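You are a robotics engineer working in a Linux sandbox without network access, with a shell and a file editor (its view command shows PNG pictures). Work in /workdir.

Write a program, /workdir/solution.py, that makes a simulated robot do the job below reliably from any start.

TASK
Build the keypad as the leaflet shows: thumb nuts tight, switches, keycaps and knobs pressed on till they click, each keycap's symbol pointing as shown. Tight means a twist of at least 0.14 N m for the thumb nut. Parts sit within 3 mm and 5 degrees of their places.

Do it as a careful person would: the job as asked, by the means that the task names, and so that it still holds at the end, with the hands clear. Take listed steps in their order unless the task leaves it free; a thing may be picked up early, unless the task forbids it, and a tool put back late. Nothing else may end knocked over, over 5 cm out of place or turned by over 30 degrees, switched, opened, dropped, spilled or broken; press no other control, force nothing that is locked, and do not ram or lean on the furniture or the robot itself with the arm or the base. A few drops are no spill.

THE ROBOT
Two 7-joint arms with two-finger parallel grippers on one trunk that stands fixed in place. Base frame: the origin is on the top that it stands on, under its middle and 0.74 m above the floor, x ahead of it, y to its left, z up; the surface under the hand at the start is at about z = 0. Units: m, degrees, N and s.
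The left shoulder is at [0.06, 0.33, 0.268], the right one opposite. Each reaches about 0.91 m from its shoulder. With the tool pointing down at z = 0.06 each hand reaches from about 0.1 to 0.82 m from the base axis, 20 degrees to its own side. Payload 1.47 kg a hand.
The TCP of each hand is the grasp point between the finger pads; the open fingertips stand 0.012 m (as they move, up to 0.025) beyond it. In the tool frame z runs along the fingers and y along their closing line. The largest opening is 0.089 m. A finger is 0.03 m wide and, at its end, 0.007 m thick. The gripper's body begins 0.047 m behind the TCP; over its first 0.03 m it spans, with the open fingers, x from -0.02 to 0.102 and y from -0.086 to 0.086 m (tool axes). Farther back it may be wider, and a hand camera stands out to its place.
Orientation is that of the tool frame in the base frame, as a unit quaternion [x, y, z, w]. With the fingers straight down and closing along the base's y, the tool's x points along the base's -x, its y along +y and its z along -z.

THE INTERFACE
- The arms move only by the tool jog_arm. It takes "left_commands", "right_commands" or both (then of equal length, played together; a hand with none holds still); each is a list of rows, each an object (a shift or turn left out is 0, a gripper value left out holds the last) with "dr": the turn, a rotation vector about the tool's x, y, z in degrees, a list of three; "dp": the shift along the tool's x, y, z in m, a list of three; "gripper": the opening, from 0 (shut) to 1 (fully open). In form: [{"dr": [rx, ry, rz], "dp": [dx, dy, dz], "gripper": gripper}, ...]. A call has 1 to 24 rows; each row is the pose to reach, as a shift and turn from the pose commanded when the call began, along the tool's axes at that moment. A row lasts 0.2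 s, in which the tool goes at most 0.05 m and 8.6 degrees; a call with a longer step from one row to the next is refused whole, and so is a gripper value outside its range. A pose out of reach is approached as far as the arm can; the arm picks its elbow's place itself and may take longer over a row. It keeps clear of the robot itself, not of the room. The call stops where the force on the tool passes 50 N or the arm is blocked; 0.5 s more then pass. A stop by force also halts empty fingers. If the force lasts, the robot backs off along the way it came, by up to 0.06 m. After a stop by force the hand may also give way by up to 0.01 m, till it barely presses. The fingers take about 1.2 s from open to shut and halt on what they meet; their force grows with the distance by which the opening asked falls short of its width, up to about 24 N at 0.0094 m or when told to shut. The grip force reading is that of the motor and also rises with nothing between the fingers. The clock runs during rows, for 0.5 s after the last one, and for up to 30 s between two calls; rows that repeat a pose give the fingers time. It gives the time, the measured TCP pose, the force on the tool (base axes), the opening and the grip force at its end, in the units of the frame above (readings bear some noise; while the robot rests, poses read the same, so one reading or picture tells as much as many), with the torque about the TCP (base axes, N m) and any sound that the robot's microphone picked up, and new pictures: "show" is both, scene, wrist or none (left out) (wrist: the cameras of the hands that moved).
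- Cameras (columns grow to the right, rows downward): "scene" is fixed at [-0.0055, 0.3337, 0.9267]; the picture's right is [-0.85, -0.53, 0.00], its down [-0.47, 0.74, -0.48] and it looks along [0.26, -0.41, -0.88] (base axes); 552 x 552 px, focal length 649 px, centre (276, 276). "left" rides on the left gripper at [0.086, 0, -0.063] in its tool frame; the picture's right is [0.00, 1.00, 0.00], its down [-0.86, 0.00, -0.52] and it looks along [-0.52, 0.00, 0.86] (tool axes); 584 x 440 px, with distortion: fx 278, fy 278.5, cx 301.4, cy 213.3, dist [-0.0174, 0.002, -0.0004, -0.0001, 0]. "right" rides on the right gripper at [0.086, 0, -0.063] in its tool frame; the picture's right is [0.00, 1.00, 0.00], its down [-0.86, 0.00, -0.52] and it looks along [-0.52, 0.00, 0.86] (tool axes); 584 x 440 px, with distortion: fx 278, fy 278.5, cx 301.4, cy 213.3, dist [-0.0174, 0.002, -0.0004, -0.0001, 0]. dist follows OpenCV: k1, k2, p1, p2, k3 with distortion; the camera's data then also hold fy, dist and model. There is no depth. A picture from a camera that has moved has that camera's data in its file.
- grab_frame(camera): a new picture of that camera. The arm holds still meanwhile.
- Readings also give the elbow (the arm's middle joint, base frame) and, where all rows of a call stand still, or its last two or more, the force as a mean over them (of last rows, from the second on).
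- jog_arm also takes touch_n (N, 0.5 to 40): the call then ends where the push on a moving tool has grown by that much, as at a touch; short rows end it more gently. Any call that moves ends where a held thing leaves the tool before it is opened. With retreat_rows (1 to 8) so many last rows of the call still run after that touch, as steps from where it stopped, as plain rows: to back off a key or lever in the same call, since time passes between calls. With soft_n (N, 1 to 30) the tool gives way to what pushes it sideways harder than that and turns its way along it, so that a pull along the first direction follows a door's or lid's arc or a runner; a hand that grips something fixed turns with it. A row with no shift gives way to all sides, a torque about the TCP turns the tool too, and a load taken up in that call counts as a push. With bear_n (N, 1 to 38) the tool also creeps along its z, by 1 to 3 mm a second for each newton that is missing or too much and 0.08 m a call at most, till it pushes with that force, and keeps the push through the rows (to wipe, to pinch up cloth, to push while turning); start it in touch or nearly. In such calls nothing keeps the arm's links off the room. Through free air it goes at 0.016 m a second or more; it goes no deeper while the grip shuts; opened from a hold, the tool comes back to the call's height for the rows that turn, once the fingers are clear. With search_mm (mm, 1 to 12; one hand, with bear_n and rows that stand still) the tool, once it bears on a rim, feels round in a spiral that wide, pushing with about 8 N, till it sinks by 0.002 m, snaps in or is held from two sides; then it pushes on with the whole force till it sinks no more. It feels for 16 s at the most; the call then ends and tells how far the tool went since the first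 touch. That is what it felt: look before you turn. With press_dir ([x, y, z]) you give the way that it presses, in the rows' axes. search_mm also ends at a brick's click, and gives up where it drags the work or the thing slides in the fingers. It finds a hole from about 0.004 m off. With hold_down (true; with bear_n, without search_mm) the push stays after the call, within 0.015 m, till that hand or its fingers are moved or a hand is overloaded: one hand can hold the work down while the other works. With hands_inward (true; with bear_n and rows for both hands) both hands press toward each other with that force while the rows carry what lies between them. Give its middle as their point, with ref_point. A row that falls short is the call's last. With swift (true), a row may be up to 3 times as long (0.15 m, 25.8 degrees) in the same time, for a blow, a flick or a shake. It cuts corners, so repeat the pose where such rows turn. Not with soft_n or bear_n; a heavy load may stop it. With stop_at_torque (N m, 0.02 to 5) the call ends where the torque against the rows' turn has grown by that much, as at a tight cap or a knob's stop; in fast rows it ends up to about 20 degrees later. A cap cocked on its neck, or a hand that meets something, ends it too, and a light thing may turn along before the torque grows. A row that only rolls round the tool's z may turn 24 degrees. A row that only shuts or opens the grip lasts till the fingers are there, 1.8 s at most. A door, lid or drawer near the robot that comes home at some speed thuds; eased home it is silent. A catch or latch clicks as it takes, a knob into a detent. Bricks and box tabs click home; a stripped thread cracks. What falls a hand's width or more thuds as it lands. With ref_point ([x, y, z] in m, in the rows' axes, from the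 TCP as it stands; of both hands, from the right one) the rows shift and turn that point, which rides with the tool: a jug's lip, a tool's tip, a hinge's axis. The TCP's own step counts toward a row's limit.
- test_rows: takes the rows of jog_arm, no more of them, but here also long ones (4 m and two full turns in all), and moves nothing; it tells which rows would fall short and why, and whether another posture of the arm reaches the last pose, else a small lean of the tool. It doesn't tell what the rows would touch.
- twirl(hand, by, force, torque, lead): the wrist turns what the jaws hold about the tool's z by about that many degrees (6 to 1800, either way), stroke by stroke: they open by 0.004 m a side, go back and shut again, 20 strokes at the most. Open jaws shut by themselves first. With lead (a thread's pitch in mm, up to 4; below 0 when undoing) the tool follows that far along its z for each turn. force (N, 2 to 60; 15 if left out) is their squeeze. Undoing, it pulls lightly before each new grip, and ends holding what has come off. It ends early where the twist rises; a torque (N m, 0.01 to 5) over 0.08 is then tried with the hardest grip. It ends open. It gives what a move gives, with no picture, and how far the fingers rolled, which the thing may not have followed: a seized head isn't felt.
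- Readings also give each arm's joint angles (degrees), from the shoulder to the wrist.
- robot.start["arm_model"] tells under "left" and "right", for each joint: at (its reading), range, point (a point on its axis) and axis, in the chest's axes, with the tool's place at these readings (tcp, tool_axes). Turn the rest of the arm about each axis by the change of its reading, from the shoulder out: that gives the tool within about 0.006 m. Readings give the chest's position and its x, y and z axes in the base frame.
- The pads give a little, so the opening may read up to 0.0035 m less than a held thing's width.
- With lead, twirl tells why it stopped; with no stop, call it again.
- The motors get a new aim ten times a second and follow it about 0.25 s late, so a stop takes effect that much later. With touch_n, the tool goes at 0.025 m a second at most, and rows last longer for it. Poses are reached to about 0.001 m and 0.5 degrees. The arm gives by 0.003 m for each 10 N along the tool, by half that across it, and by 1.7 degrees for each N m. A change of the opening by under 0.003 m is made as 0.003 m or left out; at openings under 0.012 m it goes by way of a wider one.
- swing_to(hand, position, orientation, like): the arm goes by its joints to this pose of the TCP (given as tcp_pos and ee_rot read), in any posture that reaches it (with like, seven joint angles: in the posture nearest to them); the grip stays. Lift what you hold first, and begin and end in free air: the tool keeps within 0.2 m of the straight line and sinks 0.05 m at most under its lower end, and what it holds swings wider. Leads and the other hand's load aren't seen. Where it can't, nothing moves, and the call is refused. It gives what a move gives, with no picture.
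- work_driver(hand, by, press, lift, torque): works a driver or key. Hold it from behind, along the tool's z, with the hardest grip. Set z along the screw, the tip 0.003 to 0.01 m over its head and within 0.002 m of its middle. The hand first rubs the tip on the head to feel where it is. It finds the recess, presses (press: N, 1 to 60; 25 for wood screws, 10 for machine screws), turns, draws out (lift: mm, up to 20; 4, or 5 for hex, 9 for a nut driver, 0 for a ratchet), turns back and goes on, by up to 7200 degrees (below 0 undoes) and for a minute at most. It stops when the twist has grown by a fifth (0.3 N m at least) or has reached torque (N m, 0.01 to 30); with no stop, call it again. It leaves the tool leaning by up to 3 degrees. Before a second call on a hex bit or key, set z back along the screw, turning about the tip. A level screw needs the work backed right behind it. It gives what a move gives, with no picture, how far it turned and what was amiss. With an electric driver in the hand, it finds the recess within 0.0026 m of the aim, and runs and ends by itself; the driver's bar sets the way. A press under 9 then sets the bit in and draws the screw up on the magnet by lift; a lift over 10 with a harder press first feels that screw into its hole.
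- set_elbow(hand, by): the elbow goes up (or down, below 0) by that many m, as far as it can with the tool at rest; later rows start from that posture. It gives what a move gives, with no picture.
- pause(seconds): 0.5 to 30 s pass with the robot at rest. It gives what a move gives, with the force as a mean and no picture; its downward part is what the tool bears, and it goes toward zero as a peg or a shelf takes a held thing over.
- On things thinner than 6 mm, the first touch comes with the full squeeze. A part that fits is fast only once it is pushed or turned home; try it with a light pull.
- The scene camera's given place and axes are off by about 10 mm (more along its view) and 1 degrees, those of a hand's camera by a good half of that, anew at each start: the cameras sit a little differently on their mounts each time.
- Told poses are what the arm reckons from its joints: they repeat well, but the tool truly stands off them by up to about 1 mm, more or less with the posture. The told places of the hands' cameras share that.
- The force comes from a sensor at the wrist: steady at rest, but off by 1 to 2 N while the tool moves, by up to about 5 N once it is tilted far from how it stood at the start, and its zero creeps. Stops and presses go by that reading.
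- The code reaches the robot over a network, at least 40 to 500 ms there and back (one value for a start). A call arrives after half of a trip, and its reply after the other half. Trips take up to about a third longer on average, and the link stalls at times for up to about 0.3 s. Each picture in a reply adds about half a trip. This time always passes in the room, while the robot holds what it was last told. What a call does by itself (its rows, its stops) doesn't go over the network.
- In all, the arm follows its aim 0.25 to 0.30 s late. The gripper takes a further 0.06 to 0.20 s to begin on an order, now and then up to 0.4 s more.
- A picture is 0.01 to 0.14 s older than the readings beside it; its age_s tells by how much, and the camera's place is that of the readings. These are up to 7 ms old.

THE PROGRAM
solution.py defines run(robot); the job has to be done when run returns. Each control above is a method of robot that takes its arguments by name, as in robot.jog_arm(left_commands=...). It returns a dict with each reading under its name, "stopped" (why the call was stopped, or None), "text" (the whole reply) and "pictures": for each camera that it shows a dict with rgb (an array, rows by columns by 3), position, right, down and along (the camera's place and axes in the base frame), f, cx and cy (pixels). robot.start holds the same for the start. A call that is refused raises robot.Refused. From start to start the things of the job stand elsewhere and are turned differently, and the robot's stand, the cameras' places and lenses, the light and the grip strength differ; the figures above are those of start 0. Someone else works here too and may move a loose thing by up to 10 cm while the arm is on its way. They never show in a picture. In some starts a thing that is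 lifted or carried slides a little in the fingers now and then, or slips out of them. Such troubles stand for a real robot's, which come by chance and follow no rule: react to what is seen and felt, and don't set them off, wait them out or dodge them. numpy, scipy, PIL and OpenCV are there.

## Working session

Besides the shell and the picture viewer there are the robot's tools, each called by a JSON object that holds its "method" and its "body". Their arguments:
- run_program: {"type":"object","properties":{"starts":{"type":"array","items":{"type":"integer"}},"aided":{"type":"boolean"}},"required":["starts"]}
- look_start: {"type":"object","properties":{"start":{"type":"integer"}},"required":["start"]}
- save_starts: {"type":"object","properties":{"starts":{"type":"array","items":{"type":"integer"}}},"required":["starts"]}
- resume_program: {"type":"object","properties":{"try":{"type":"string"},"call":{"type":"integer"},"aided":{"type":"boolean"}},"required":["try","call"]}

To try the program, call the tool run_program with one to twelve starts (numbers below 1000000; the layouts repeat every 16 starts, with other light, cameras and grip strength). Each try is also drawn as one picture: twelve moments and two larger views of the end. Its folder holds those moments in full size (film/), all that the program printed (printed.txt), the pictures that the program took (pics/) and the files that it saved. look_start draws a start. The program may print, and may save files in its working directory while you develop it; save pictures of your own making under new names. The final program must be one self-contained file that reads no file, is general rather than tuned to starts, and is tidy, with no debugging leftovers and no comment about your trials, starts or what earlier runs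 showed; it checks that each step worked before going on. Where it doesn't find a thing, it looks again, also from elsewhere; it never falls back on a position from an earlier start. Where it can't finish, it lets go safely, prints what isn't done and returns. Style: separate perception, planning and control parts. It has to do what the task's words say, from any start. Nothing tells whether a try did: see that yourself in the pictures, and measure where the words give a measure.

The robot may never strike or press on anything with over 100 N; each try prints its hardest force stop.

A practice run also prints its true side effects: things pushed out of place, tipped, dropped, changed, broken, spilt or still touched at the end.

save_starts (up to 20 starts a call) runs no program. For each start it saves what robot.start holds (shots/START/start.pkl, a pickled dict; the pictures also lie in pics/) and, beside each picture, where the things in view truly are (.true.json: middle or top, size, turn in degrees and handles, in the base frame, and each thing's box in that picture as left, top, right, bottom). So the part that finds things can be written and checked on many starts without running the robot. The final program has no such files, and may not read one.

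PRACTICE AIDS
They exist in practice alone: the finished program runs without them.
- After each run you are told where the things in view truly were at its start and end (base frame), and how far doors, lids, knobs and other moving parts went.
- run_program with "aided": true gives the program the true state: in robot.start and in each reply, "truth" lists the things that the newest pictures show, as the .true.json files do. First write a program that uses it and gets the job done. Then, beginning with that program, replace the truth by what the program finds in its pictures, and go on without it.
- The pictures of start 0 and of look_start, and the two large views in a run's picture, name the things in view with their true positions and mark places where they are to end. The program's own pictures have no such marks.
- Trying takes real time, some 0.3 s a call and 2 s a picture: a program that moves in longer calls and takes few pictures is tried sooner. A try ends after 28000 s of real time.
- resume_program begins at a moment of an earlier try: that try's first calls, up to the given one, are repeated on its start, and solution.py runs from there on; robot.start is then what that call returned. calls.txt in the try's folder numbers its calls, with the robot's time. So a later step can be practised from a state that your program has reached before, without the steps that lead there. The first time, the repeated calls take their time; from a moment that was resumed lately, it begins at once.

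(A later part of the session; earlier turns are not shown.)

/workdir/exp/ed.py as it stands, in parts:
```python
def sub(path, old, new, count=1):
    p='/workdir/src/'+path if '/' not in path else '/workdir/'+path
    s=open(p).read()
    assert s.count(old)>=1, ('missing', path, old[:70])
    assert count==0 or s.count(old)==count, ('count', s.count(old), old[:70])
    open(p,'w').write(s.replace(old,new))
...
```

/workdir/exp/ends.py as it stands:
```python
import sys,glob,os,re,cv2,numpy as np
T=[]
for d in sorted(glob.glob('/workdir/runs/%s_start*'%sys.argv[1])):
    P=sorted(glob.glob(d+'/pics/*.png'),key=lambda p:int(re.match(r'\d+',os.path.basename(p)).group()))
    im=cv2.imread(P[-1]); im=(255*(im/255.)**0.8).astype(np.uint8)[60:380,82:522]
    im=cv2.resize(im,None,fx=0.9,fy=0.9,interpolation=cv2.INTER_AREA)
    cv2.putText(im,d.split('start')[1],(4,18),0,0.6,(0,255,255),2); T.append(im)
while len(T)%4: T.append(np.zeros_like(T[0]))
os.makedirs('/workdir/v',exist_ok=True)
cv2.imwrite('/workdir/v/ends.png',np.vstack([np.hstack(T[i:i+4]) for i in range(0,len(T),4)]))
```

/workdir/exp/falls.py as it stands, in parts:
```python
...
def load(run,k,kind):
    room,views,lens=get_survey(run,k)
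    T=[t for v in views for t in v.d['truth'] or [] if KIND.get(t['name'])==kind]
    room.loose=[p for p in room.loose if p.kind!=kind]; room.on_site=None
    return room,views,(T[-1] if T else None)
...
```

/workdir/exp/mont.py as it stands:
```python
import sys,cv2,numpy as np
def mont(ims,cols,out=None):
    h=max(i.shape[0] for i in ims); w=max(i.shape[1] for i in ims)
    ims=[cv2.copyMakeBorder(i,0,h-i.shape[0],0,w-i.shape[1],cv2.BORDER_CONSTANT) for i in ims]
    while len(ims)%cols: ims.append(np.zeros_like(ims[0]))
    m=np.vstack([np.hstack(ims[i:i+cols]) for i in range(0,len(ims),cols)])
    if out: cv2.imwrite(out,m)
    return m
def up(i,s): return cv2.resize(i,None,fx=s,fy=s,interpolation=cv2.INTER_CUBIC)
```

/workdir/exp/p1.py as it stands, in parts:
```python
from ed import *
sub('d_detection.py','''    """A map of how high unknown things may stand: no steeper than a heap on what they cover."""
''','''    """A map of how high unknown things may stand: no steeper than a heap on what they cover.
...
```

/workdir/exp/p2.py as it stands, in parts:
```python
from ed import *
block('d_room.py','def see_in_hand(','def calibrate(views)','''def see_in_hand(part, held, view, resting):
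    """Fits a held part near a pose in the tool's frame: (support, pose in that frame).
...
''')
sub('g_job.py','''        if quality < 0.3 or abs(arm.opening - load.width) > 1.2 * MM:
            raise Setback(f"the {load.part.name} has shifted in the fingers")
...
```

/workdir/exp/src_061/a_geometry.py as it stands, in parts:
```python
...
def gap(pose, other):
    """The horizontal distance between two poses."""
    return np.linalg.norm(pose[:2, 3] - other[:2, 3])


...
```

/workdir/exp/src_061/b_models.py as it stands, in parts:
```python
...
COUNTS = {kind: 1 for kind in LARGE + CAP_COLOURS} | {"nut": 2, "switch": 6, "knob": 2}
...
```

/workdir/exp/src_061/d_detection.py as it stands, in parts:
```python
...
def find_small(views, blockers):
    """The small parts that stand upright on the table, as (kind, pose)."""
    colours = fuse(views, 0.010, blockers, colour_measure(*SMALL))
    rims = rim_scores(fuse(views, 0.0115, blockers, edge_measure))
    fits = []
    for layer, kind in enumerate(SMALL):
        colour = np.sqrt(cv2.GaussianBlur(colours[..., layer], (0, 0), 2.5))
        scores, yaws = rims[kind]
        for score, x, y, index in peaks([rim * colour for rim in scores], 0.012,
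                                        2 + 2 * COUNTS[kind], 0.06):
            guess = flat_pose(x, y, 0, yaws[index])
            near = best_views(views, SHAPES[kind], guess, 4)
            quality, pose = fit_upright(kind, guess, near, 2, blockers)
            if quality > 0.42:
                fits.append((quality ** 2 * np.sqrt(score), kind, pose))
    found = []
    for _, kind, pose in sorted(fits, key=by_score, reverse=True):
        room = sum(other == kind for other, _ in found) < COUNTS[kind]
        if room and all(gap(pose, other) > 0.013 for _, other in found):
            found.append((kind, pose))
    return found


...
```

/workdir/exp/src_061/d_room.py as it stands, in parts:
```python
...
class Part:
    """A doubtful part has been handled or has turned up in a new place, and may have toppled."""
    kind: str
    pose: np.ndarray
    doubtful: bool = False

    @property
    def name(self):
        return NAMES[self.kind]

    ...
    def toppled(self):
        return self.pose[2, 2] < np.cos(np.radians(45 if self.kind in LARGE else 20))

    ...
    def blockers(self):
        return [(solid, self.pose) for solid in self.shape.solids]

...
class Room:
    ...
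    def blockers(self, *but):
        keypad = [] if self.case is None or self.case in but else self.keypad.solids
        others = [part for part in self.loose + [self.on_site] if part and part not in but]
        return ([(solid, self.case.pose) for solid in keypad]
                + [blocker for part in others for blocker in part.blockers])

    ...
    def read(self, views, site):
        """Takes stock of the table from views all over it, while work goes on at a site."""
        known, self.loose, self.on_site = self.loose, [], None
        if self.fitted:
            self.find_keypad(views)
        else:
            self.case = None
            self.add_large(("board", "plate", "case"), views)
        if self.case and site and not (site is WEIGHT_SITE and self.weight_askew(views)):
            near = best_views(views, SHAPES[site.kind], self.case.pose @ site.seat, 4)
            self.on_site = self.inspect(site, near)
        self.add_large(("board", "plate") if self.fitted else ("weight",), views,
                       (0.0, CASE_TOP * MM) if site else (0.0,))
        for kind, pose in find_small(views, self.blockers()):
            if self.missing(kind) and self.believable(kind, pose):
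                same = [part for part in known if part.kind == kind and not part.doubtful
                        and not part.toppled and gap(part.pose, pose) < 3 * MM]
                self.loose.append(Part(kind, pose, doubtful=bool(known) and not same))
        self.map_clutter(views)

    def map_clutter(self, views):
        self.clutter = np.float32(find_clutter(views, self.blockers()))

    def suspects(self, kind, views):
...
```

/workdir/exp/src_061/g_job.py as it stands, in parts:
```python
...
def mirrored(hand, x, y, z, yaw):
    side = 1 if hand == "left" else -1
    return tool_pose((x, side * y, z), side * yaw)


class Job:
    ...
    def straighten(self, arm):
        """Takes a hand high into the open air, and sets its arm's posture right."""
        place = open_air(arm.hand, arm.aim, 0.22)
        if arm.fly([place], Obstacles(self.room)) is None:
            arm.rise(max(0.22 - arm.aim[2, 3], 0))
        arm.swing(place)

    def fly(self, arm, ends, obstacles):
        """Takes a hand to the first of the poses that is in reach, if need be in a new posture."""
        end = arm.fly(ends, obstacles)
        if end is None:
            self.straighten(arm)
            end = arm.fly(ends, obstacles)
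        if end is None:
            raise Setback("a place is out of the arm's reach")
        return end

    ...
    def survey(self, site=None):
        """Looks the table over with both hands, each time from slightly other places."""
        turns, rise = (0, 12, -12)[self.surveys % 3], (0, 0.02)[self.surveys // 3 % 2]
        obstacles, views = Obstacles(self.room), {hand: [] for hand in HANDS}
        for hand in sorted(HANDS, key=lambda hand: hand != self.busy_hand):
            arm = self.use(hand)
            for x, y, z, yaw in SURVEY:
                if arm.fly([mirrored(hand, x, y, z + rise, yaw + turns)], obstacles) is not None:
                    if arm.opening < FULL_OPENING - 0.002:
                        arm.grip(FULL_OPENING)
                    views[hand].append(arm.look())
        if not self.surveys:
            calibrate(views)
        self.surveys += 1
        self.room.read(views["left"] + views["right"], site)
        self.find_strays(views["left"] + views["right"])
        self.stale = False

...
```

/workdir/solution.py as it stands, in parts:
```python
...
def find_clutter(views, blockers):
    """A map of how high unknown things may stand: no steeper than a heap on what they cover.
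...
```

```bash
cd /workdir/runs; for r in 046_* 047_* 049_* 051_* 058_* 061_*; do echo -n "$r:"; ls $r/pics | grep png | grep -v ^000 | sort -n | head -16 | sed 's/.*_//; s/\(.\).*/\1/' | tr -d '\n'; echo -n "  "; done | fold -w 170; echo; sed -n 1,45p 046_start61/calls.txt | cut -c1-150; cat ../src/f_control.py
```

```text
046_start48:llllllllrrrrrrrr  046_start56:llllllllrrrrrrrr  046_start57:llllllllrrrrrrrr  046_start58:llllllllrrrrrrrr  046_start59:llllllllrrrrrrrr  046_start61:lrrrrrrr
rlllllll  046_start63:llllllllrrrrrrrr  046_start64:llllllllrrrrrrrr  047_start1008:llllllllrrrrrrrr  047_start1009:llllllllrrrrrrrr  047_start1010:llllllllrrrrrrrr  047_
start1011:llllllllrrrrrrrr  047_start1012:llllllllrrrrrrrr  047_start1013:llllllllrrrrrrrr  047_start1014:llllllllrrrrrrrr  047_start1015:llllllllrrrrrrrr  049_start1000:
llllllllrrrrrrrr  049_start1001:llllllllrrrrrrrr  049_start1002:llllllllrrrrrrrr  049_start1003:llllllllrrrrrrrr  049_start1004:llllllllrrrrrrrr  049_start1005:llllllllrr
rrrrrr  049_start1006:llllllllrrrrrrrr  049_start1007:llllllllrrrrrrrr  051_start65:llllllllrrrrrrrr  051_start67:llllllllrrrrrrrr  051_start68:llllllllrrrrrrrr  051_star
t71:llllllllrrrrrrrr  051_start73:llllllllrrrrrrrr  051_start74:llllllllrrrrrrrr  051_start76:llllllllrrrrrrrr  051_start79:llllllllrrrrrrrr  058_start2000:llllllllrrrrrr
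rr  058_start2001:llllllllrrrrrrrr  058_start2002:llllllllrrrrrrrr  058_start2003:llllllllrrrrrrrr  058_start2004:llllllllrrrrrrrr  058_start2005:llllllllrrrrrrrr  058_st
art2006:llllllllrrrrrrrr  058_start2007:llllllllrrrrrrrr  061_start2008:llllllllrrrrrrrr  061_start2009:llllllllrrrrrrrr  061_start2010:llllllllrrrrrrrr  061_start2011:ll
llllllrrrrrrrr  061_start2012:llllllllrrrrrrrr  061_start2013:llllllllrrrrrrrr  061_start2014:llllllllrrrrrrrr  061_start2015:llllllllrrrrrrrr  
1 0.3 s test_rows
2 4.2 s jog_arm
3 4.3 s test_rows
4 4.5 s test_rows
5 4.6 s test_rows
6 4.8 s test_rows
7 4.9 s test_rows
8 6.5 s jog_arm
9 6.7 s grab_frame
10 6.9 s test_rows
11 7.0 s test_rows
12 7.2 s test_rows
13 7.3 s test_rows
14 7.5 s test_rows
15 7.7 s test_rows
16 7.8 s test_rows
17 7.9 s test_rows
18 8.1 s test_rows
19 8.2 s test_rows
20 8.4 s test_rows
21 8.5 s test_rows
22 8.7 s test_rows
23 8.9 s test_rows
24 9.0 s test_rows
25 9.2 s test_rows
26 9.3 s test_rows
27 9.4 s test_rows
28 9.6 s test_rows
29 9.7 s test_rows
30 9.9 s test_rows
31 10.1 s test_rows
32 10.2 s test_rows
33 10.4 s test_rows
34 10.6 s test_rows
35 13.7 s jog_arm
36 13.8 s test_rows
37 15.5 s jog_arm
38 15.6 s grab_frame
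39 15.9 s test_rows
40 18.4 s jog_arm
41 18.5 s grab_frame
42 18.7 s test_rows
43 20.6 s jog_arm
44 20.7 s grab_frame
45 21.0 s test_rows


# ==========================================================================
# Control: moving, feeling and looking with one arm
# ==========================================================================

CALL_ROWS = 24
CREEPING_PACE = 0.07
NUT_PITCH = 0.8


def legs(path):
    return [path[first:first + CALL_ROWS] for first in range(0, len(path), CALL_ROWS)]


class Setback(Exception):
    """A step didn't go as planned; the robot looks the table over and tries again."""


@dataclass
class Load:
    """A part in the fingers: its pose in the tool's frame, how the camera saw it there, and
    whether it has been heard to click home."""
    part: Part
    width: float
    held: np.ndarray
    seen: np.ndarray
    clicked: bool = False


class Arm:
    """One arm. It keeps track of the commanded pose, from which the robot counts its rows."""

    def __init__(self, robot, hand):
        self.robot, self.hand, self.lens = robot, hand, Lens()
        self.load = None
        self.trim = np.zeros(3)  # The offset at which its last parts found their way in.
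        self.rest(robot.start)

    def rest(self, reply):
        """Takes in a reply after which the commanded pose is the measured one."""
        self.reply = reply
        self.aim, self.aim_samples = self.pose, 3

    def reading(self, name):
        return self.reply[f"{self.hand}_{name}"]

    def reports(self, words):
        return words in self.reply["text"]

    @property
    def pose(self):
        return make_pose(Rotation.from_quat(self.reading("ee_rot")).as_matrix(),
                         self.reading("tcp_pos"))

    @property
    def opening(self):
        return self.reading("grip_width")

    @property
    def outline(self):
        """Points all over the hand and what it holds, in the tool's frame."""
        points = hand_points(round(self.opening, 3))
        if self.load is None:
            return points
        corners = transform(self.load.held, self.load.part.shape.corners)
        return np.vstack([points, corners.repeat(2, 0)])

    def rows(self, path, opening=None):
        """Rows for a path; their turns run on past half a turn without a jump."""
        grip = {} if opening is None else {"gripper": float(np.clip(opening / FULL_OPENING, 0, 1))}
        rows, last = [], np.zeros(3)
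        for step in (invert(self.aim) @ pose for pose in path):
            vector = rotation_vector(step)
            options = vector + np.outer((0, -360, 360), unit(vector))
            last = options[np.argmin(np.linalg.norm(options - last, axis=1))]
            rows.append(dict(dp=step[:3, 3].tolist(), dr=last.tolist(), **grip))
        return {f"{self.hand}_commands": rows}

    def reaches(self, *paths):
        """Whether the arm can follow these paths, one after the other."""
        picks = [path[i] for path in paths for i in np.unique(
            np.linspace(len(path) - 1, 0, CALL_ROWS // len(paths)).round().astype(int))]
        if min(stretch(self.hand, pose) for pose in picks) < LEAST_STRETCH:
            return False
        try:
            return "every row is in reach" in self.robot.test_rows(**self.rows(picks))["text"]
        except self.robot.Refused:
            return False

    def jog(self, leg, opening=None, **options):
        """Plays one call's worth of poses; tells whether they ran to their end."""
        self.reply = self.robot.jog_arm(**self.rows(leg, opening), **options)
        done = not (self.reply["stopped"] or self.reports("out of reach"))
        if done:
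            self.aim = leg[-1]
        elif self.reports("lies on the row's line"):
            line = unit((leg[-1] - [self.aim, *leg][-2])[:3, 3])
            nearest = min(leg, key=lambda pose: separation(pose, self.pose))
            self.aim = shift(*line * (line @ (self.pose - nearest)[:3, 3])) @ nearest
        else:
            self.rest(self.reply)
        if self.load and (self.reports("left the tool") or self.opening < 0.5 * self.load.width):
            kind, self.load = self.load.part.kind, None
            raise Setback(f"the {NAMES[kind]} slipped out of the fingers")
        if self.load and self.reports("snap"):
            self.load.clicked = True
        return done

    def arrive(self):
        """Lets a lagging arm catch up and makes up for its error; tells whether it got there."""
        target = self.aim
        for _ in range(3):
            error = invert(self.aim) @ self.pose
            if np.linalg.norm(error[:3, 3]) < 2.5 * MM:
                self.aim_samples = min(self.aim_samples + 1, 8)
                error = np.r_[error[:3, 3], np.radians(rotation_vector(error))]
                self.aim = self.aim @ small_pose(error / self.aim_samples)
                return True
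            self.jog([self.aim] * 4)
            self.rest(self.reply)
            blocked = np.linalg.norm(self.reading("wrist_force")) > 12
            if (blocked or separation(self.aim, target) > 0.015
                    or not self.jog(straight_path(self.aim, target))):
                break
        return False

    def follow(self, path):
        """Runs along a path through free air; tells whether its end was reached."""
        return all(self.jog(leg) and self.arrive() for leg in legs(path))

    def move(self, target):
        if not self.follow(straight_path(self.aim, target)):
            raise Setback("the arm was stopped on a short move")

    def rise(self, height=HOVER):
        self.follow(straight_path(self.aim, shift(z=height) @ self.aim))

    def back_off(self, length=HOVER):
        self.follow(straight_path(self.aim, backed_off(self.aim, length)))

    def creep(self, targets, force):
        """Goes slowly through poses; tells whether a touch of that force ended it."""
        stops = [self.aim, *targets]
        path = [pose for start, end in zip(stops, stops[1:])
                for pose in straight_path(start, end, CREEPING_PACE)]
        return not all(self.jog(leg, touch_n=force) for leg in legs(path))

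    def route(self, end, obstacles):
        """The safest way to a pose that the arm can follow, or None."""
        ways = routes(self.hand, self.aim, end, self.outline, obstacles)[:4]
        return next(filter(self.reaches, ways), None)

    def fly(self, ends, obstacles):
        """Goes through free air to the first of the poses that is in reach; gives it, or None."""
        for end in ends:
            way = self.route(end, obstacles)
            if way and self.follow(way):
                return end
            if way and self.reply["stopped"]:
                raise Setback("the arm was stopped on its way")
        return None

    @property
    def twisted(self):
        """Whether the elbow has wandered so far aside that the joints may run out."""
        joints = self.reading("joint angles")
        return abs(joints[2]) > 60 or abs(joints[4]) > 40

    def swing(self, end):
        """Goes by the joints to an upright pose in the air; failing that, it raises its elbow."""
        side = 1 if self.hand == "left" else -1
        like = [-side * bearing(self.hand, end)[0], -30, 0, 145, 0, 65,
                side * (wrist_angle(self.hand, end) - 180)]
        try:
            self.rest(self.robot.swing_to(
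                hand=self.hand, position=end[:3, 3].tolist(), like=[float(angle) for angle in like],
                orientation=Rotation.from_matrix(end[:3, :3]).as_quat().tolist()))
        except self.robot.Refused:
            self.rest(self.robot.set_elbow(hand=self.hand, by=0.3))

    def grip(self, opening):
        self.jog([self.aim], opening)

    def release(self, slack=0.008):
        self.load = None
        self.grip(self.opening + slack)

    def press(self, force):
        """Pushes down in small steps, up to a force or a click; tells whether it clicked.

        Under load the arm bends away from its shoulder, so each step leads a little toward it.
        """
        idle, clicked = np.array(self.reading("wrist_force")), False
        inward = unit(SHOULDERS[self.hand] - self.aim[:2, 3])
        for _ in range(14):
            push = self.reading("wrist_force") - idle
            depth = np.clip(0.3 * (force + 2 - push[2]), 1, 2.5)
            step = np.r_[0.4 * depth * inward + 0.15 * push[:2], -depth] * MM
            stopped = push[2] > force or not self.jog([shift(*step) @ self.aim] * 3)
            clicked = self.reports("snap")
            if clicked or stopped:
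                break
        self.jog([make_pose(self.aim[:3, :3], self.pose[:3, 3])] * 2)
        self.rest(self.reply)
        return clicked

    def twirl(self, degrees, torque):
        """Screws down what lies between the fingers; tells whether the torque was reached."""
        self.load = None
        self.rest(self.robot.twirl(
            hand=self.hand, by=float(degrees), torque=torque, lead=NUT_PITCH))
        return self.reports("rose to the torque")

    def look(self):
        picture = self.robot.grab_frame(camera=self.hand)["pictures"][self.hand]
        return View(picture, self.lens, self.pose, self.opening)
```

```bash
cd /workdir/exp; cat ed.py; cat dev.py | head -80; python3 - <<'E'
from ed import *
sub('d_detection.py','''    """The small parts that stand upright on the table, as (kind, pose)."""
''','''    """The small parts that stand upright on the table, as (kind, pose, whether it is faint).

    A dark part is faint where its top mirrors the light and looks like the mat.
    """
''')
sub('d_detection.py','''            if quality > 0.42:
                fits.append((quality ** 2 * np.sqrt(score), kind, pose))
    found = []
    for _, kind, pose in sorted(fits, key=by_score, reverse=True):
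        room = sum(other == kind for other, _ in found) < COUNTS[kind]
        if room and all(gap(pose, other) > 0.013 for _, other in found):
            found.append((kind, pose))
''','''            faint = quality < 0.42
            if not faint or (quality > 0.28 and score > 0.15):
                fits.append((quality ** 2 * np.sqrt(score) - faint, kind, pose, faint))
    found = []
    for _, kind, pose, faint in sorted(fits, key=by_score, reverse=True):
        room = sum(other[0] == kind for other in found) < COUNTS[kind]
        if room and all(gap(pose, other[1]) > 0.013 for other in found):
            found.append((kind, pose, faint))
''')
sub('d_room.py','''        for kind, pose in find_small(views, self.blockers()):''','''        for kind, pose, faint in find_small(views, self.blockers()):''')
sub('d_room.py','''doubtful=bool(known) and not same))''','''doubtful=(faint or bool(known)) and not same))''')
sub('d_room.py','''    """A doubtful part has been handled or has turned up in a new place, and may have toppled."""''','''    """A doubtful part is faint, has been handled or is in a new place, and may have toppled."""''')
sub('g_job.py','''    def fly(self, arm, ends, obstacles):
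        """Takes a hand to the first of the poses that is in reach, if need be in a new posture."""
        end = arm.fly(ends, obstacles)
        if end is None:
            self.straighten(arm)
            end = arm.fly(ends, obstacles)
        if end is None:
''','''    def try_to_fly(self, arm, ends, obstacles):
        """Takes a hand to the first of the poses that is in reach, if need be in a new posture."""
        end = arm.fly(ends, obstacles)
        if end is None:
            self.straighten(arm)
            end = arm.fly(ends, obstacles)
        return end

    def fly(self, arm, ends, obstacles):
        end = self.try_to_fly(arm, ends, obstacles)
        if end is None:
''')
sub('g_job.py','''                if arm.fly([mirrored(hand, x, y, z + rise, yaw + turns)], obstacles) is not None:
''','''                stop = mirrored(hand, x, y, z + rise, yaw + turns)
                if self.try_to_fly(arm, [stop], obstacles) is not None:
''')
E
grep -n "find_small" ../src/*.py dev.py; awk 'length>100' ../src/*.py
```

```text
def sub(path, old, new, count=1):
    p='/workdir/src/'+path if '/' not in path else '/workdir/'+path
    s=open(p).read()
    assert s.count(old)>=1, ('missing', path, old[:70])
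    assert count==0 or s.count(old)==count, ('count', s.count(old), old[:70])
    open(p,'w').write(s.replace(old,new))
def block(path, start, end, new):
    p='/workdir/src/'+path if '/' not in path else '/workdir/'+path
    s=open(p).read(); assert s.count(start)==1,('start',s.count(start),start); i=s.index(start); j=s.index(end,i+len(start)) if end else len(s)
    open(p,'w').write(s[:i]+new+s[j:])

# ---------------------------------------------------------------- development only
import re, resource, pickle, os, time, traceback
np.set_printoptions(suppress=True, linewidth=220, precision=2)
KIND={'keypad case':'case','switch plate':'plate','circuit board':'board','brass weight':'weight','key switch':'switch','thumb nut':'nut','dial knob':'knob'}
def kind_of(t): return KIND.get(t['name'],t['name'].split()[0])
class Spy:
    def __init__(s, robot):
        s.r=robot; s.start=robot.start; s.Refused=robot.Refused; s.n=0; s.truth=robot.start.get('truth'); s.t=0
    def __getattr__(s, name):
        f=getattr(s.r,name)
        def call(**kw):
            s.n+=1
            try: r=f(**kw)
            except s.Refused as e: log('REFUSED',name,str(e)[:200]); raise
            if r.get('truth'): s.truth=r['truth']
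            s.t=r.get('t',s.t)
            if name=='test_rows':
                if 'every row is in reach' not in r['text']: log('  short',re.sub(r'hand would fall short: row [\d, ]+ \(| \(1 is at the shoulder\)','',re.sub(r'\s+',' ',r['text']))[:80])
            elif name!='grab_frame':
                ex=[l.replace("the force on the tool changed by as much as was asked; the commanded pose now lies on the row's line, as far along as the tool got",'touch').replace('; the commanded pose is now the measured one','') for l in r['text'].split('\n') if not l.startswith(('left_','right_','chest','t:','left joints','right joints','stops so far'))]
                h=kw.get('hand') or ('left' if 'left_commands' in kw else 'right')
                if ex or PRESSING or 'bear_n' in kw or 'touch_n' in kw or name!='jog_arm':
                    a=JOB.arms[h]; s_=''
                    if a.load and JOB.room.case is not None:
                        P=make_pose(Rotation.from_quat(r[h+'_ee_rot']).as_matrix(),r[h+'_tcp_pos']); s_='part %s'%pp(invert(JOB.room.case.pose)@P@a.load.held)
                    log('  ',name[:5],h[0],{k:v for k,v in kw.items() if 'commands' not in k and k not in('hand','lead','like','position','orientation')},'z %.1f'%(r[h+'_tcp_pos'][2]*1e3),'F',r[h+'_wrist_force'],'w %.1f'%(1e3*r[h+'_grip_width']),s_,[x[:200] for x in ex])
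            return r
        return call
SPY=JOB=None; LOG=open('log.txt','w'); NV=[0]
def log(*a): print(f'[{SPY.n} {SPY.t:.0f}s v{NV[0]-1}]',*a,file=LOG,flush=True)
def pp(p): return np.r_[p[:3,3]*1e3,rotation_vector(p@turn('z',-yaw_of(p)))[:2],yaw_of(p)]
def near_truth(part):
    T=[t for t in SPY.truth or [] if kind_of(t)==part.kind]
    if not T: return ''
    t=min(T,key=lambda t:np.linalg.norm(t['centre']-part.middle[:3,3])); return 'true d%s yaw %s tilt %s'%((t['centre']-part.middle[:3,3])*1e3,t['yaw'],t['tilt'])
def room_state(r):
    P=lambda p: None if p is None else (p.kind,p.pose,p.doubtful)
    return dict(case=P(r.case),fitted=[SITES.index(s) for s in r.fitted],loose=[P(p) for p in r.loose],on_site=P(r.on_site),handled=set(r.handled),failed=list(r.failed_grasps),mirages=list(r.mirages))
def hook(cls,name,after=None,before=None):
    f=getattr(cls,name) if not isinstance(cls,dict) else cls[name]
    def g(*a,**k):
        c=before(*a,**k) if before else None
        r=f(*a,**k)
        if after: after(r,c,*a,**k)
        return r
    if isinstance(cls,dict): cls[name]=g
    else: setattr(cls,name,g)
def _look(v,c,a):
    v.index=NV[0]; NV[0]+=1; L=a.load
    pickle.dump(dict(pic=v.picture,hand=a.hand,tool=v.tool,opening=v.opening,mount=a.lens.mount,grey=a.lens.grey,truth=SPY.truth,n=SPY.n,room=room_state(JOB.room),load=L and (L.part.kind,L.held,L.seen),joints=a.reading('joint angles')),open(f'view{v.index:03d}.pkl','wb'))
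hook(Arm,'look',_look)
def _follow(r,c,a,path,*x,**k):
    if not r and path and not a.reply['stopped']: log('  NOT ARRIVED',a.hand,pp(invert(path[-1])@a.pose),'J',a.reading('joint angles'),'rows',len(path))
hook(Arm,'follow',_follow)
def _closer(r,c,p,views,bl): log('  closer',p.kind,r,'sup %.2f'%support(p.shape,p.pose,views,bl),'d',pp(invert(c)@p.pose),'z %.1f'%(p.pose[2,3]*1e3),'col %.2f'%colour_share(p,views,bl),near_truth(p),
    *(['sym',np.array([w[0] for w in read_symbol(p.kind,p.pose,views[-1:],bl)[:2]])] if p.kind in CAP_COLOURS else []))
hook(Part,'look_closer',_closer,lambda p,*a:p.pose)
def _round(r,c,p,views,bl): log('  ROUND',p.kind,r,'views',[v.index for v in views],'sup %.2f'%support(p.shape,p.pose,views,bl),'col %.2f'%colour_share(p,views,bl),'from',c[:3,3]*1e3,'to',p.middle[:3,3]*1e3,'tilt %.0f'%np.degrees(np.arccos(np.clip(p.pose[2,2],-1,1))),near_truth(p))
hook(Part,'look_round',_round,lambda p,*a:p.middle)
def _track(r,c,room,views,guess=None,blockers=()): log('  track',r,'sup %.2f'%support(room.keypad,room.case.pose,views,blockers),'d',pp(invert(c)@room.case.pose)[[0,1,2,5]],'z %.1f'%(room.case.pose[2,3]*1e3))
hook(Room,'track_keypad',_track,lambda r,*a,**k:r.case.pose)
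def _inspect(r,c,room,site,views): log('  inspect',site.kind,*(['none'] if r is None else [pp(invert(room.case.pose@site.seat)@r.pose),'sup %.2f'%support(r.shape,r.pose,views),'col %.2f'%colour_share(r,views),near_truth(r)]))
hook(Room,'inspect',_inspect)
def _inhand(r,c,part,held,view,resting): log('  inhand',part.kind,'rest' if resting else 'air','sup %.2f'%r[0],'d(tool)',(r[1][:3,3]-held[:3,3])*1e3,rotation_vector(r[1]@invert(held)),near_truth(Part(part.kind,view.tool@r[1])))
hook(globals(),'see_in_hand',_inhand)
def _survey(r,c,job,site=None):
    room=job.room; log('SURVEY',job.surveys,'cpu %.0f'%(time.process_time()-c),'views',len(job.views),'mem',resource.getrusage(0).ru_maxrss>>10,'case',room.case and pp(room.case.pose)[[0,1,2,5]],'missing',{k:room.missing(k) for k in COUNTS if room.missing(k)},'odd',[(p.kind,pp(p.pose)) for p in room.loose if tilt_of(p.pose)>3 or p.toppled or p.pose[2,3]>0.004])
    pickle.dump(dict(room=room_state(room),clutter=room.clutter,views=job.views,lens={h:(a.lens.mount,a.lens.grey) for h,a in job.arms.items()}),open(f'survey{job.surveys}.pkl','wb'))
hook(Job,'survey',_survey,lambda *a:time.process_time())
hook(Job,'find_strays',None,lambda job,views:setattr(job,'views',[v.index for v in views]))
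PRESSING=[]; hook(Arm,'press',lambda r,c,a,f:(PRESSING.clear(),log('  PRESSED',f,r)),lambda *a:PRESSING.append(1))
def _choose(r,c,job,parts,site): p,g=r; log('CHOOSE',p.kind,pp(p.pose)[[0,1,2,5]],g.hand,g.purpose,'cost %.1f'%g.cost,'head %.0f wrist %.0f tilt %.0f'%(heading(g.tool),wrist_angle(g.hand,g.tool),tilt_of(g.tool)),'open %.0f'%(g.opening*1e3),'spin %.0f'%g.spin,'span %.3f'%stretch(g.hand,g.tool))
hook(Job,'choose',_choose)
hook(Job,'set_down',lambda r,c,job,arm,flip=False: log('SET DOWN',c.kind,pp(c.pose),'flip' if flip else ''),lambda job,arm,flip=False: arm.load.part)
hook(Job,'feel_top',lambda r,c,*a: log('  top %.1f'%r))
def _step(job,step,site=None):
    k=len(STEPS); STEPS.append(0); log('STEP',k,step.__name__,site and (site.kind,site.x,site.y),'call',SPY.n)
    pickle.dump(dict(n=SPY.n,room=room_state(job.room),clutter=job.room.clutter,surveys=job.surveys,stale=job.stale,busy=job.busy_hand,arms={h:(a.aim,a.aim_samples,a.lens.mount,a.lens.grey) for h,a in job.arms.items()}),open(f'step{k:02d}.pkl','wb'))
STEPS=[]; hook(Job,'persist',None,_step)
../src/d_detection.py:266:def find_small(views, blockers):
../src/d_room.py:255:        for kind, pose, faint in find_small(views, self.blockers()):
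```

```bash
cd /workdir/exp; python3 - <<'E'
from ed import *
sub('d_room.py','''        self.clutter = np.float32(find_clutter(views, self.blockers()))
''','''        doubtful = [part for part in self.loose if part.doubtful]
        self.clutter = np.float32(find_clutter(views, self.blockers(*doubtful)))
''')
E
./mk.sh final; awk 'length>100' ../solution.py; diff solution_061.py ../solution.py
```

```text
965c965,968
<     """The small parts that stand upright on the table, as (kind, pose)."""
---
>     """The small parts that stand upright on the table, as (kind, pose, whether it is faint).
> 
>     A dark part is faint where its top mirrors the light and looks like the mat.
>     """
977,978c980,982
<             if quality > 0.42:
<                 fits.append((quality ** 2 * np.sqrt(score), kind, pose))
---
>             faint = quality < 0.42
>             if not faint or (quality > 0.28 and score > 0.15):
>                 fits.append((quality ** 2 * np.sqrt(score) - faint, kind, pose, faint))
980,983c984,987
<     for _, kind, pose in sorted(fits, key=by_score, reverse=True):
<         room = sum(other == kind for other, _ in found) < COUNTS[kind]
<         if room and all(gap(pose, other) > 0.013 for _, other in found):
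<             found.append((kind, pose))
---
>     for _, kind, pose, faint in sorted(fits, key=by_score, reverse=True):
>         room = sum(other[0] == kind for other in found) < COUNTS[kind]
>         if room and all(gap(pose, other[1]) > 0.013 for other in found):
>             found.append((kind, pose, faint))
1072c1076
<     """A doubtful part has been handled or has turned up in a new place, and may have toppled."""
---
>     """A doubtful part is faint, has been handled or is in a new place, and may have toppled."""
1318c1322
<         for kind, pose in find_small(views, self.blockers()):
---
>         for kind, pose, faint in find_small(views, self.blockers()):
1322c1326
<                 self.loose.append(Part(kind, pose, doubtful=bool(known) and not same))
---
>                 self.loose.append(Part(kind, pose, doubtful=(faint or bool(known)) and not same))
1326c1330,1331
<         self.clutter = np.float32(find_clutter(views, self.blockers()))
---
>         doubtful = [part for part in self.loose if part.doubtful]
>         self.clutter = np.float32(find_clutter(views, self.blockers(*doubtful)))
2077c2082
<     def fly(self, arm, ends, obstacles):
---
>     def try_to_fly(self, arm, ends, obstacles):
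2082a2088,2091
>         return end
> 
>     def fly(self, arm, ends, obstacles):
>         end = self.try_to_fly(arm, ends, obstacles)
2107c2116,2117
<                 if arm.fly([mirrored(hand, x, y, z + rise, yaw + turns)], obstacles) is not None:
---
>                 stop = mirrored(hand, x, y, z + rise, yaw + turns)
>                 if self.try_to_fly(arm, [stop], obstacles) is not None:
```

{"method": "run_program", "body": {"starts": [2011,61]}}

```text
start 2011: the program ran to its end; ended at 2544 s after 1427 calls; force stops 0; side effects: none; picture: runs/062_start2011/film.png
truly, at the start (base frame, m): keypad case middle [0.315, -0.074, 0.017], turned -89.0 degrees; brass weight middle [0.379, 0.177, 0.005], turned -90.0 degrees; circuit board middle [0.385, 0.201, 0.019], turned -7.0 degrees; switch plate middle [0.435, -0.155, 0.016], turned -90.0 degrees; thumb nut middle [0.427, -0.294, 0.007], turned 57.0 degrees; thumb nut middle [0.23, -0.213, 0.007], turned 17.0 degrees; key switch middle [0.368, 0.089, 0.008], turned -14.0 degrees; key switch middle [0.249, 0.247, 0.008], turned 84.0 degrees; key switch middle [0.212, 0.224, 0.008], turned 177.0 degrees; key switch middle [0.321, -0.199, 0.008], turned 107.0 degrees; key switch middle [0.104, -0.02, 0.008], turned -54.0 degrees; key switch middle [0.31, 0.099, 0.008], turned 5.0 degrees; red keycap middle [0.36, -0.299, 0.006], turned 38.0 degrees; yellow keycap middle [0.495, -0.061, 0.006], turned 101.0 degrees; white keycap middle [0.088, -0.231, 0.006], turned 147.0 degrees; blue keycap middle [0.181, -0.194, 0.006], turned -111.0 degrees
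truly, at the end (base frame, m): keypad case middle [0.311, -0.073, 0.017], turned -92.0 degrees; circuit board middle [0.31, -0.073, 0.029], turned -92.0 degrees; switch plate middle [0.31, -0.073, 0.025], turned -92.0 degrees; thumb nut middle [0.313, 0.011, 0.033], turned 4.0 degrees; thumb nut middle [0.309, -0.157, 0.033], turned -6.0 degrees; key switch middle [0.328, -0.078, 0.029], turned -2.0 degrees; key switch middle [0.293, -0.048, 0.029], turned -2.0 degrees; key switch middle [0.292, -0.076, 0.029], turned 178.0 degrees; key switch middle [0.294, -0.021, 0.029], turned 88.0 degrees; key switch middle [0.329, -0.05, 0.029], turned -2.0 degrees; red keycap middle [0.33, -0.022, 0.039], turned -92.0 degrees; green keycap middle [0.329, -0.05, 0.039], turned -92.0 degrees; yellow keycap middle [0.328, -0.078, 0.039], turned -92.0 degrees; white keycap middle [0.294, -0.021, 0.039], turned -92.0 degrees; blue keycap middle [0.293, -0.048, 0.039], turned -92.0 degrees; purple keycap middle [0.292, -0.076, 0.039], turned -92.0 degrees
Trying again, as no weight is in sight.
Trying again, as the plate has shifted in the fingers.
Trying again, as the plate slipped out of the fingers.
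Trying again, as the keypad isn't where it was.
Trying again, as the switch isn't where it was.
Trying again, as the switch slipped out of the fingers.
Trying again, as the switch isn't where it was.
Trying again, as the red keycap slipped out of the fingers.
Trying again, as no green keycap is in sight.
The keypad is built.

start 61: the program ran to its end; ended at 1544 s after 903 calls; force stops 0; side effects: none; picture: runs/062_start61/film.png
truly, at the start (base frame, m): keypad case middle [0.245, 0.01, 0.017], turned -90.0 degrees; brass weight middle [0.098, 0.111, 0.005], turned -47.0 degrees; circuit board middle [0.336, 0.095, 0.018], turned 69.0 degrees; switch plate middle [0.386, -0.106, 0.016], turned -90.0 degrees; thumb nut middle [0.282, -0.138, 0.007], turned -29.0 degrees; thumb nut middle [0.157, -0.094, 0.007], turned -163.0 degrees; key switch middle [0.008, 0.089, 0.008], turned -106.0 degrees; key switch middle [0.103, -0.047, 0.008], turned -128.0 degrees; key switch middle [0.265, 0.203, 0.008], turned 69.0 degrees; key switch middle [0.072, 0.019, 0.008], turned -157.0 degrees; key switch middle [0.15, 0.182, 0.008], turned -117.0 degrees; key switch middle [0.174, 0.126, 0.008], turned 130.0 degrees; red keycap middle [0.164, 0.055, 0.006], turned -165.0 degrees; green keycap middle [0.122, -0.265, 0.006], turned 29.0 degrees; white keycap middle [0.471, -0.23, 0.006], turned 26.0 degrees; blue keycap middle [0.263, 0.15, 0.006], turned 55.0 degrees
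truly, at the end (base frame, m): keypad case middle [0.243, 0.009, 0.017], turned -90.0 degrees; circuit board middle [0.244, 0.009, 0.029], turned -91.0 degrees; switch plate middle [0.243, 0.01, 0.025], turned -90.0 degrees; thumb nut middle [0.243, -0.075, 0.033], turned -63.0 degrees; thumb nut middle [0.244, 0.093, 0.033], turned -179.0 degrees; key switch middle [0.261, 0.034, 0.029], turned -90.0 degrees; key switch middle [0.261, 0.062, 0.029], turned 180.0 degrees; key switch middle [0.261, 0.006, 0.029], turned 0.0 degrees; key switch middle [0.225, 0.006, 0.029], turned 180.0 degrees; key switch middle [0.225, 0.034, 0.029], turned 180.0 degrees; key switch middle [0.225, 0.062, 0.029], turned 90.0 degrees; red keycap middle [0.261, 0.062, 0.039], turned -91.0 degrees; green keycap middle [0.261, 0.034, 0.039], turned -90.0 degrees; yellow keycap middle [0.261, 0.006, 0.039], turned -90.0 degrees; white keycap middle [0.225, 0.062, 0.039], turned -90.0 degrees; blue keycap middle [0.225, 0.034, 0.039], turned -90.0 degrees
Trying again, as the weight slipped out of the fingers.
Trying again, as the purple keycap slipped out of the fingers.
The keypad is built.
```

```bash
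cd /workdir; cp solution.py exp/solution_062.py; rm -rf exp/src_062; cp -r src exp/src_062; python3 exp/ends.py 062; cat exp/pics.py; cd exp; cat > t_grabs.py <<'E'
import sys,glob,os,json
run=sys.argv[1]
calls=[l.split() for l in open(f'/workdir/runs/{run}/calls.txt')]
grabs=[(int(c[0]),float(c[1])) for c in calls if c[3]=='grab_frame']
P=sorted((p for p in glob.glob(f'/workdir/runs/{run}/pics/*.png') if not os.path.basename(p).startswith('000')),key=lambda p:int(os.path.basename(p).split('_')[0]))
import numpy as np
from scipy.spatial.transform import Rotation
out=[];run_=0
for (n,t),p in zip(grabs,P):
    d=json.load(open(p[:-4]+'.json')); z=d['position'][2]
    al=np.array(d['along']); dn=np.array(d['down'])
    tz=0.86*al-0.52*dn; tx=-0.52*al-0.86*dn
    tcp=np.array(d['position'])-0.086*tx+0.063*tz
    if tcp[2]>0.2:
        run_+=1; continue
    if run_: out.append(f'\nSURVEY({run_})\n'); run_=0
    out.append('%d@%.0f%s(%.0f,%.0f,%.0f) '%(n,t,p.split('_')[-1][0],*(tcp*1e3)))
print(''.join(out))
E
python3 t_grabs.py 062_start2011 | fold -w 200
```

```text
"""pics.py run t0 t1 [cols] [scale]: montage of the program's pictures between two robot times."""
import sys,glob,os,cv2,numpy as np
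from mont import *
run=sys.argv[1]; t0,t1=map(float,sys.argv[2:4]); cols=int(sys.argv[4]) if len(sys.argv)>4 else 4; s=float(sys.argv[5]) if len(sys.argv)>5 else 0.6
calls=[l.split() for l in open(f'/workdir/runs/{run}/calls.txt')]
grabs=[(int(c[0]),float(c[1])) for c in calls if c[3]=='grab_frame']
P=sorted((p for p in glob.glob(f'/workdir/runs/{run}/pics/*.png') if not os.path.basename(p).startswith('000')),key=lambda p:int(os.path.basename(p).split('_')[0]))
print(len(grabs),len(P))
ims=[]
for (n,t),p in zip(grabs,P):
    import json
    if t0<=t<=t1 and (len(sys.argv)<=6 or json.load(open(p[:-4]+'.json'))['position'][2]<float(sys.argv[6])):
        im=cv2.resize(cv2.imread(p),None,fx=s,fy=s,interpolation=cv2.INTER_AREA); cv2.putText(im,f'{n} {t:.0f}s {os.path.basename(p)[:-4]}',(4,16),0,0.5,(0,255,255),1); ims.append(im)
mont(ims,cols,'/workdir/v/a.png')

SURVEY(16)
60@105l(428,194,96) 63@110l(428,197,62) 66@114l(428,196,42) 
SURVEY(16)
131@225l(379,179,83) 134@230l(378,179,49) 137@234l(378,178,29) 142@239l(315,-73,56) 162@279r(211,90,87) 165@284r(211,90,52) 168@288r(211,90,32) 172@292r(271,-119,84) 175@294r(361,-119,84) 180@301r(316
,-119,107) 185@307r(434,-156,89) 188@312r(435,-156,53) 191@317r(435,-156,33) 195@320r(360,-75,73) 
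SURVEY(16)
255@421r(-9,-137,107) 258@425r(88,-112,107) 262@437r(23,-119,66) 267@447r(339,-65,95) 270@452r(351,-65,62) 273@456r(360,-64,43) 287@479r(218,38,74) 290@484r(217,37,39) 293@489r(218,38,21) 297@492r(270
,-76,74) 300@494r(360,-74,75) 305@502r(315,-75,99) 
SURVEY(16)
363@583r(436,-277,83) 366@587r(428,-296,47) 369@592r(426,-296,28) 374@598r(314,9,71) 381@665r(313,9,79) 389@712r(314,9,79) 394@720r(233,-210,83) 397@724r(233,-211,48) 400@728r(233,-211,28) 405@734r(31
5,-155,70) 413@805r(316,-159,79) 
SURVEY(16)
471@885l(269,-143,67) 474@888l(311,-175,67) 477@891l(310,-122,67) 480@924l(366,187,65) 483@927l(397,144,65) 486@930l(345,147,65) 489@936l(350,25,68) 492@939l(400,9,68) 495@942l(381,59,68) 501@982r(-8,
-136,107) 504@986r(90,-113,107) 508@997r(24,-120,67) 512@1004r(311,-158,78) 516@1009r(314,10,79) 524@1086r(314,10,78) 528@1090r(309,-157,79) 536@1158r(312,-156,80) 544@1202r(310,-158,79) 548@1205r(313
,10,79) 556@1224r(314,10,79) 561@1233r(91,-4,86) 564@1237r(105,-20,51) 567@1242r(104,-21,31) 572@1247r(331,-22,65) 587@1267r(330,-22,83) 592@1273r(313,168,86) 595@1278r(313,97,51) 598@1283r(312,98,31)
 603@1287r(330,-50,66) 612@1299r(330,-49,83) 617@1308r(350,20,86) 
SURVEY(16)
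674@1390l(278,186,69) 677@1392l(330,183,67) 680@1396l(300,225,68) 683@1403l(309,-123,67) 686@1406l(310,-175,67) 689@1409l(269,-143,68) 694@1423l(337,103,87) 697@1428l(353,170,52) 700@1432l(354,170,33)
 705@1437l(329,-78,66) 
SURVEY(16)
773@1540r(330,-77,80) 777@1544r(302,-132,86) 
SURVEY(16)
832@1628l(267,-144,68) 835@1630l(310,-176,68) 838@1634l(308,-123,68) 845@1652r(341,-267,86) 848@1656r(323,-200,51) 851@1661r(322,-200,31) 856@1666r(295,-22,65) 865@1677r(295,-22,83) 875@1697l(254,247,
88) 878@1702l(252,247,53) 881@1706l(253,246,32) 886@1712l(294,-54,66) 895@1724l(292,-52,84) 905@1740r(210,154,86) 908@1745r(214,225,51) 911@1750r(214,224,31) 916@1756r(293,-77,66) 928@1772r(294,-76,83
) 933@1777r(305,-343,82) 936@1784r(361,-301,47) 939@1788r(361,-301,27) 
SURVEY(16)
1001@1887l(311,-24,68) 1004@1890l(359,-48,69) 1007@1893l(347,2,69) 1012@1904l(331,-12,81) 1015@1909l(373,-69,47) 1018@1913l(373,-68,27) 1029@1928l(369,108,83) 1032@1933l(323,62,49) 1035@1937l(326,65,2
9) 1047@1955l(264,155,66) 1050@1958l(282,105,66) 1053@1961l(232,123,66) 1057@1968l(240,124,83) 1060@1973l(300,88,48) 1063@1977l(300,87,28) 1068@1982l(331,-22,74) 1076@1993l(330,-21,92) 1087@2008r(235,
-358,52) 1090@2013r(204,-341,33) 1097@2030r(126,-173,154) 1100@2035r(161,-205,155) 1103@2041r(200,-233,155) 
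SURVEY(16)
1166@2146r(143,-176,154) 1169@2151r(174,-210,154) 1172@2156r(212,-241,154) 1181@2174r(160,-244,80) 1184@2180r(163,-213,48) 1187@2184r(162,-224,29) 1197@2202r(112,-88,82) 1200@2207r(180,-71,47) 1203@22
11r(179,-72,27) 1208@2217r(330,-51,72) 1216@2228r(330,-51,90) 1220@2231r(509,-132,81) 1223@2237r(496,-62,46) 1226@2241r(496,-63,26) 1232@2251r(329,-77,71) 1244@2266r(330,-77,90) 1249@2274r(99,-217,75)
 1252@2279r(99,-216,47) 1255@2283r(91,-229,30) 1268@2304r(248,-77,81) 1271@2309r(181,-58,47) 1274@2313r(181,-59,26) 1280@2324r(296,-21,71) 1288@2334r(294,-21,90) 1295@2348l(206,-129,83) 1298@2353l(181
,-194,48) 1301@2357l(180,-195,28) 1306@2362l(293,-49,73) 1314@2372l(292,-49,92) 1320@2383l(49,-142,83) 1323@2389l(89,-125,48) 1326@2393l(89,-126,28) 1331@2400l(292,-76,73) 1339@2410l(293,-75,91) 1348@
2427r(224,-186,84) 1351@2431r(190,-126,49) 1354@2436r(189,-127,29) 1359@2441r(325,-119,76) 1370@2456r(325,-118,88) 1375@2464r(71,-83,80) 1378@2469r(29,-156,48) 1381@2473r(23,-166,30) 1392@2495r(247,-1
00,83) 1395@2500r(181,-119,48) 1398@2504r(181,-119,29) 1403@2509r(295,-117,76) 1424@2538r(295,-118,87) 
```

View /workdir/v/ends.png

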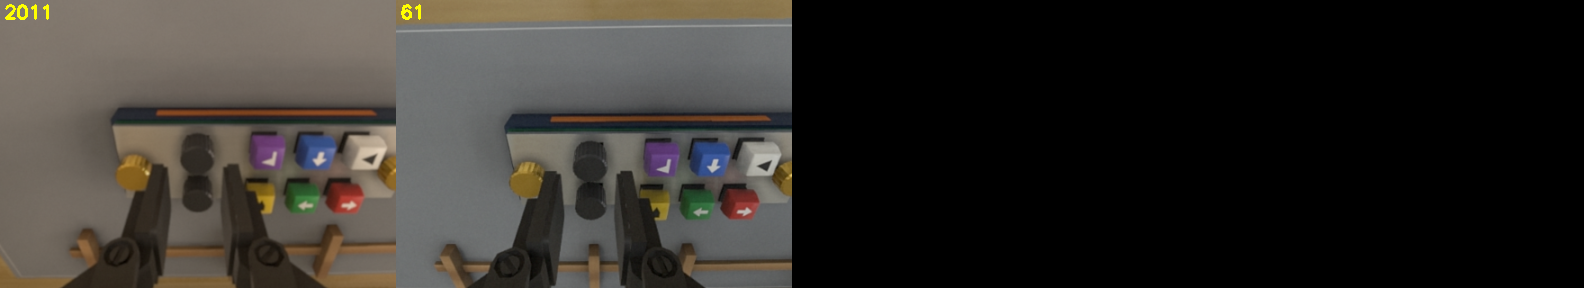

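```bash
cd /workdir/exp; cat > pick.py <<'E'
"""pick.py run cols scale n1 n2 ...: montage of the pictures of these calls."""
import sys,glob,os,cv2,numpy as np
from mont import *
run=sys.argv[1]; cols=int(sys.argv[2]); s=float(sys.argv[3]); want=list(map(int,sys.argv[4:]))
calls=[l.split() for l in open(f'/workdir/runs/{run}/calls.txt')]
grabs=[(int(c[0]),float(c[1])) for c in calls if c[3]=='grab_frame']
P=sorted((p for p in glob.glob(f'/workdir/runs/{run}/pics/*.png') if not os.path.basename(p).startswith('000')),key=lambda p:int(os.path.basename(p).split('_')[0]))
ims=[]
for (n,t),p in zip(grabs,P):
    if n in want:
        im=cv2.resize((255*(cv2.imread(p)/255.)**0.75).astype(np.uint8),None,fx=s,fy=s,interpolation=cv2.INTER_AREA); cv2.putText(im,f'{n} {t:.0f}s',(4,16),0,0.5,(0,255,255),1); ims.append(im)
mont(ims,cols,'/workdir/v/a.png')
E
python3 pick.py 062_start2011 4 0.68 255 262 405 413 471 617 705 777 1087 1090 1097 1100 1103 1166 1169 1172
```

```text
(no output)
```

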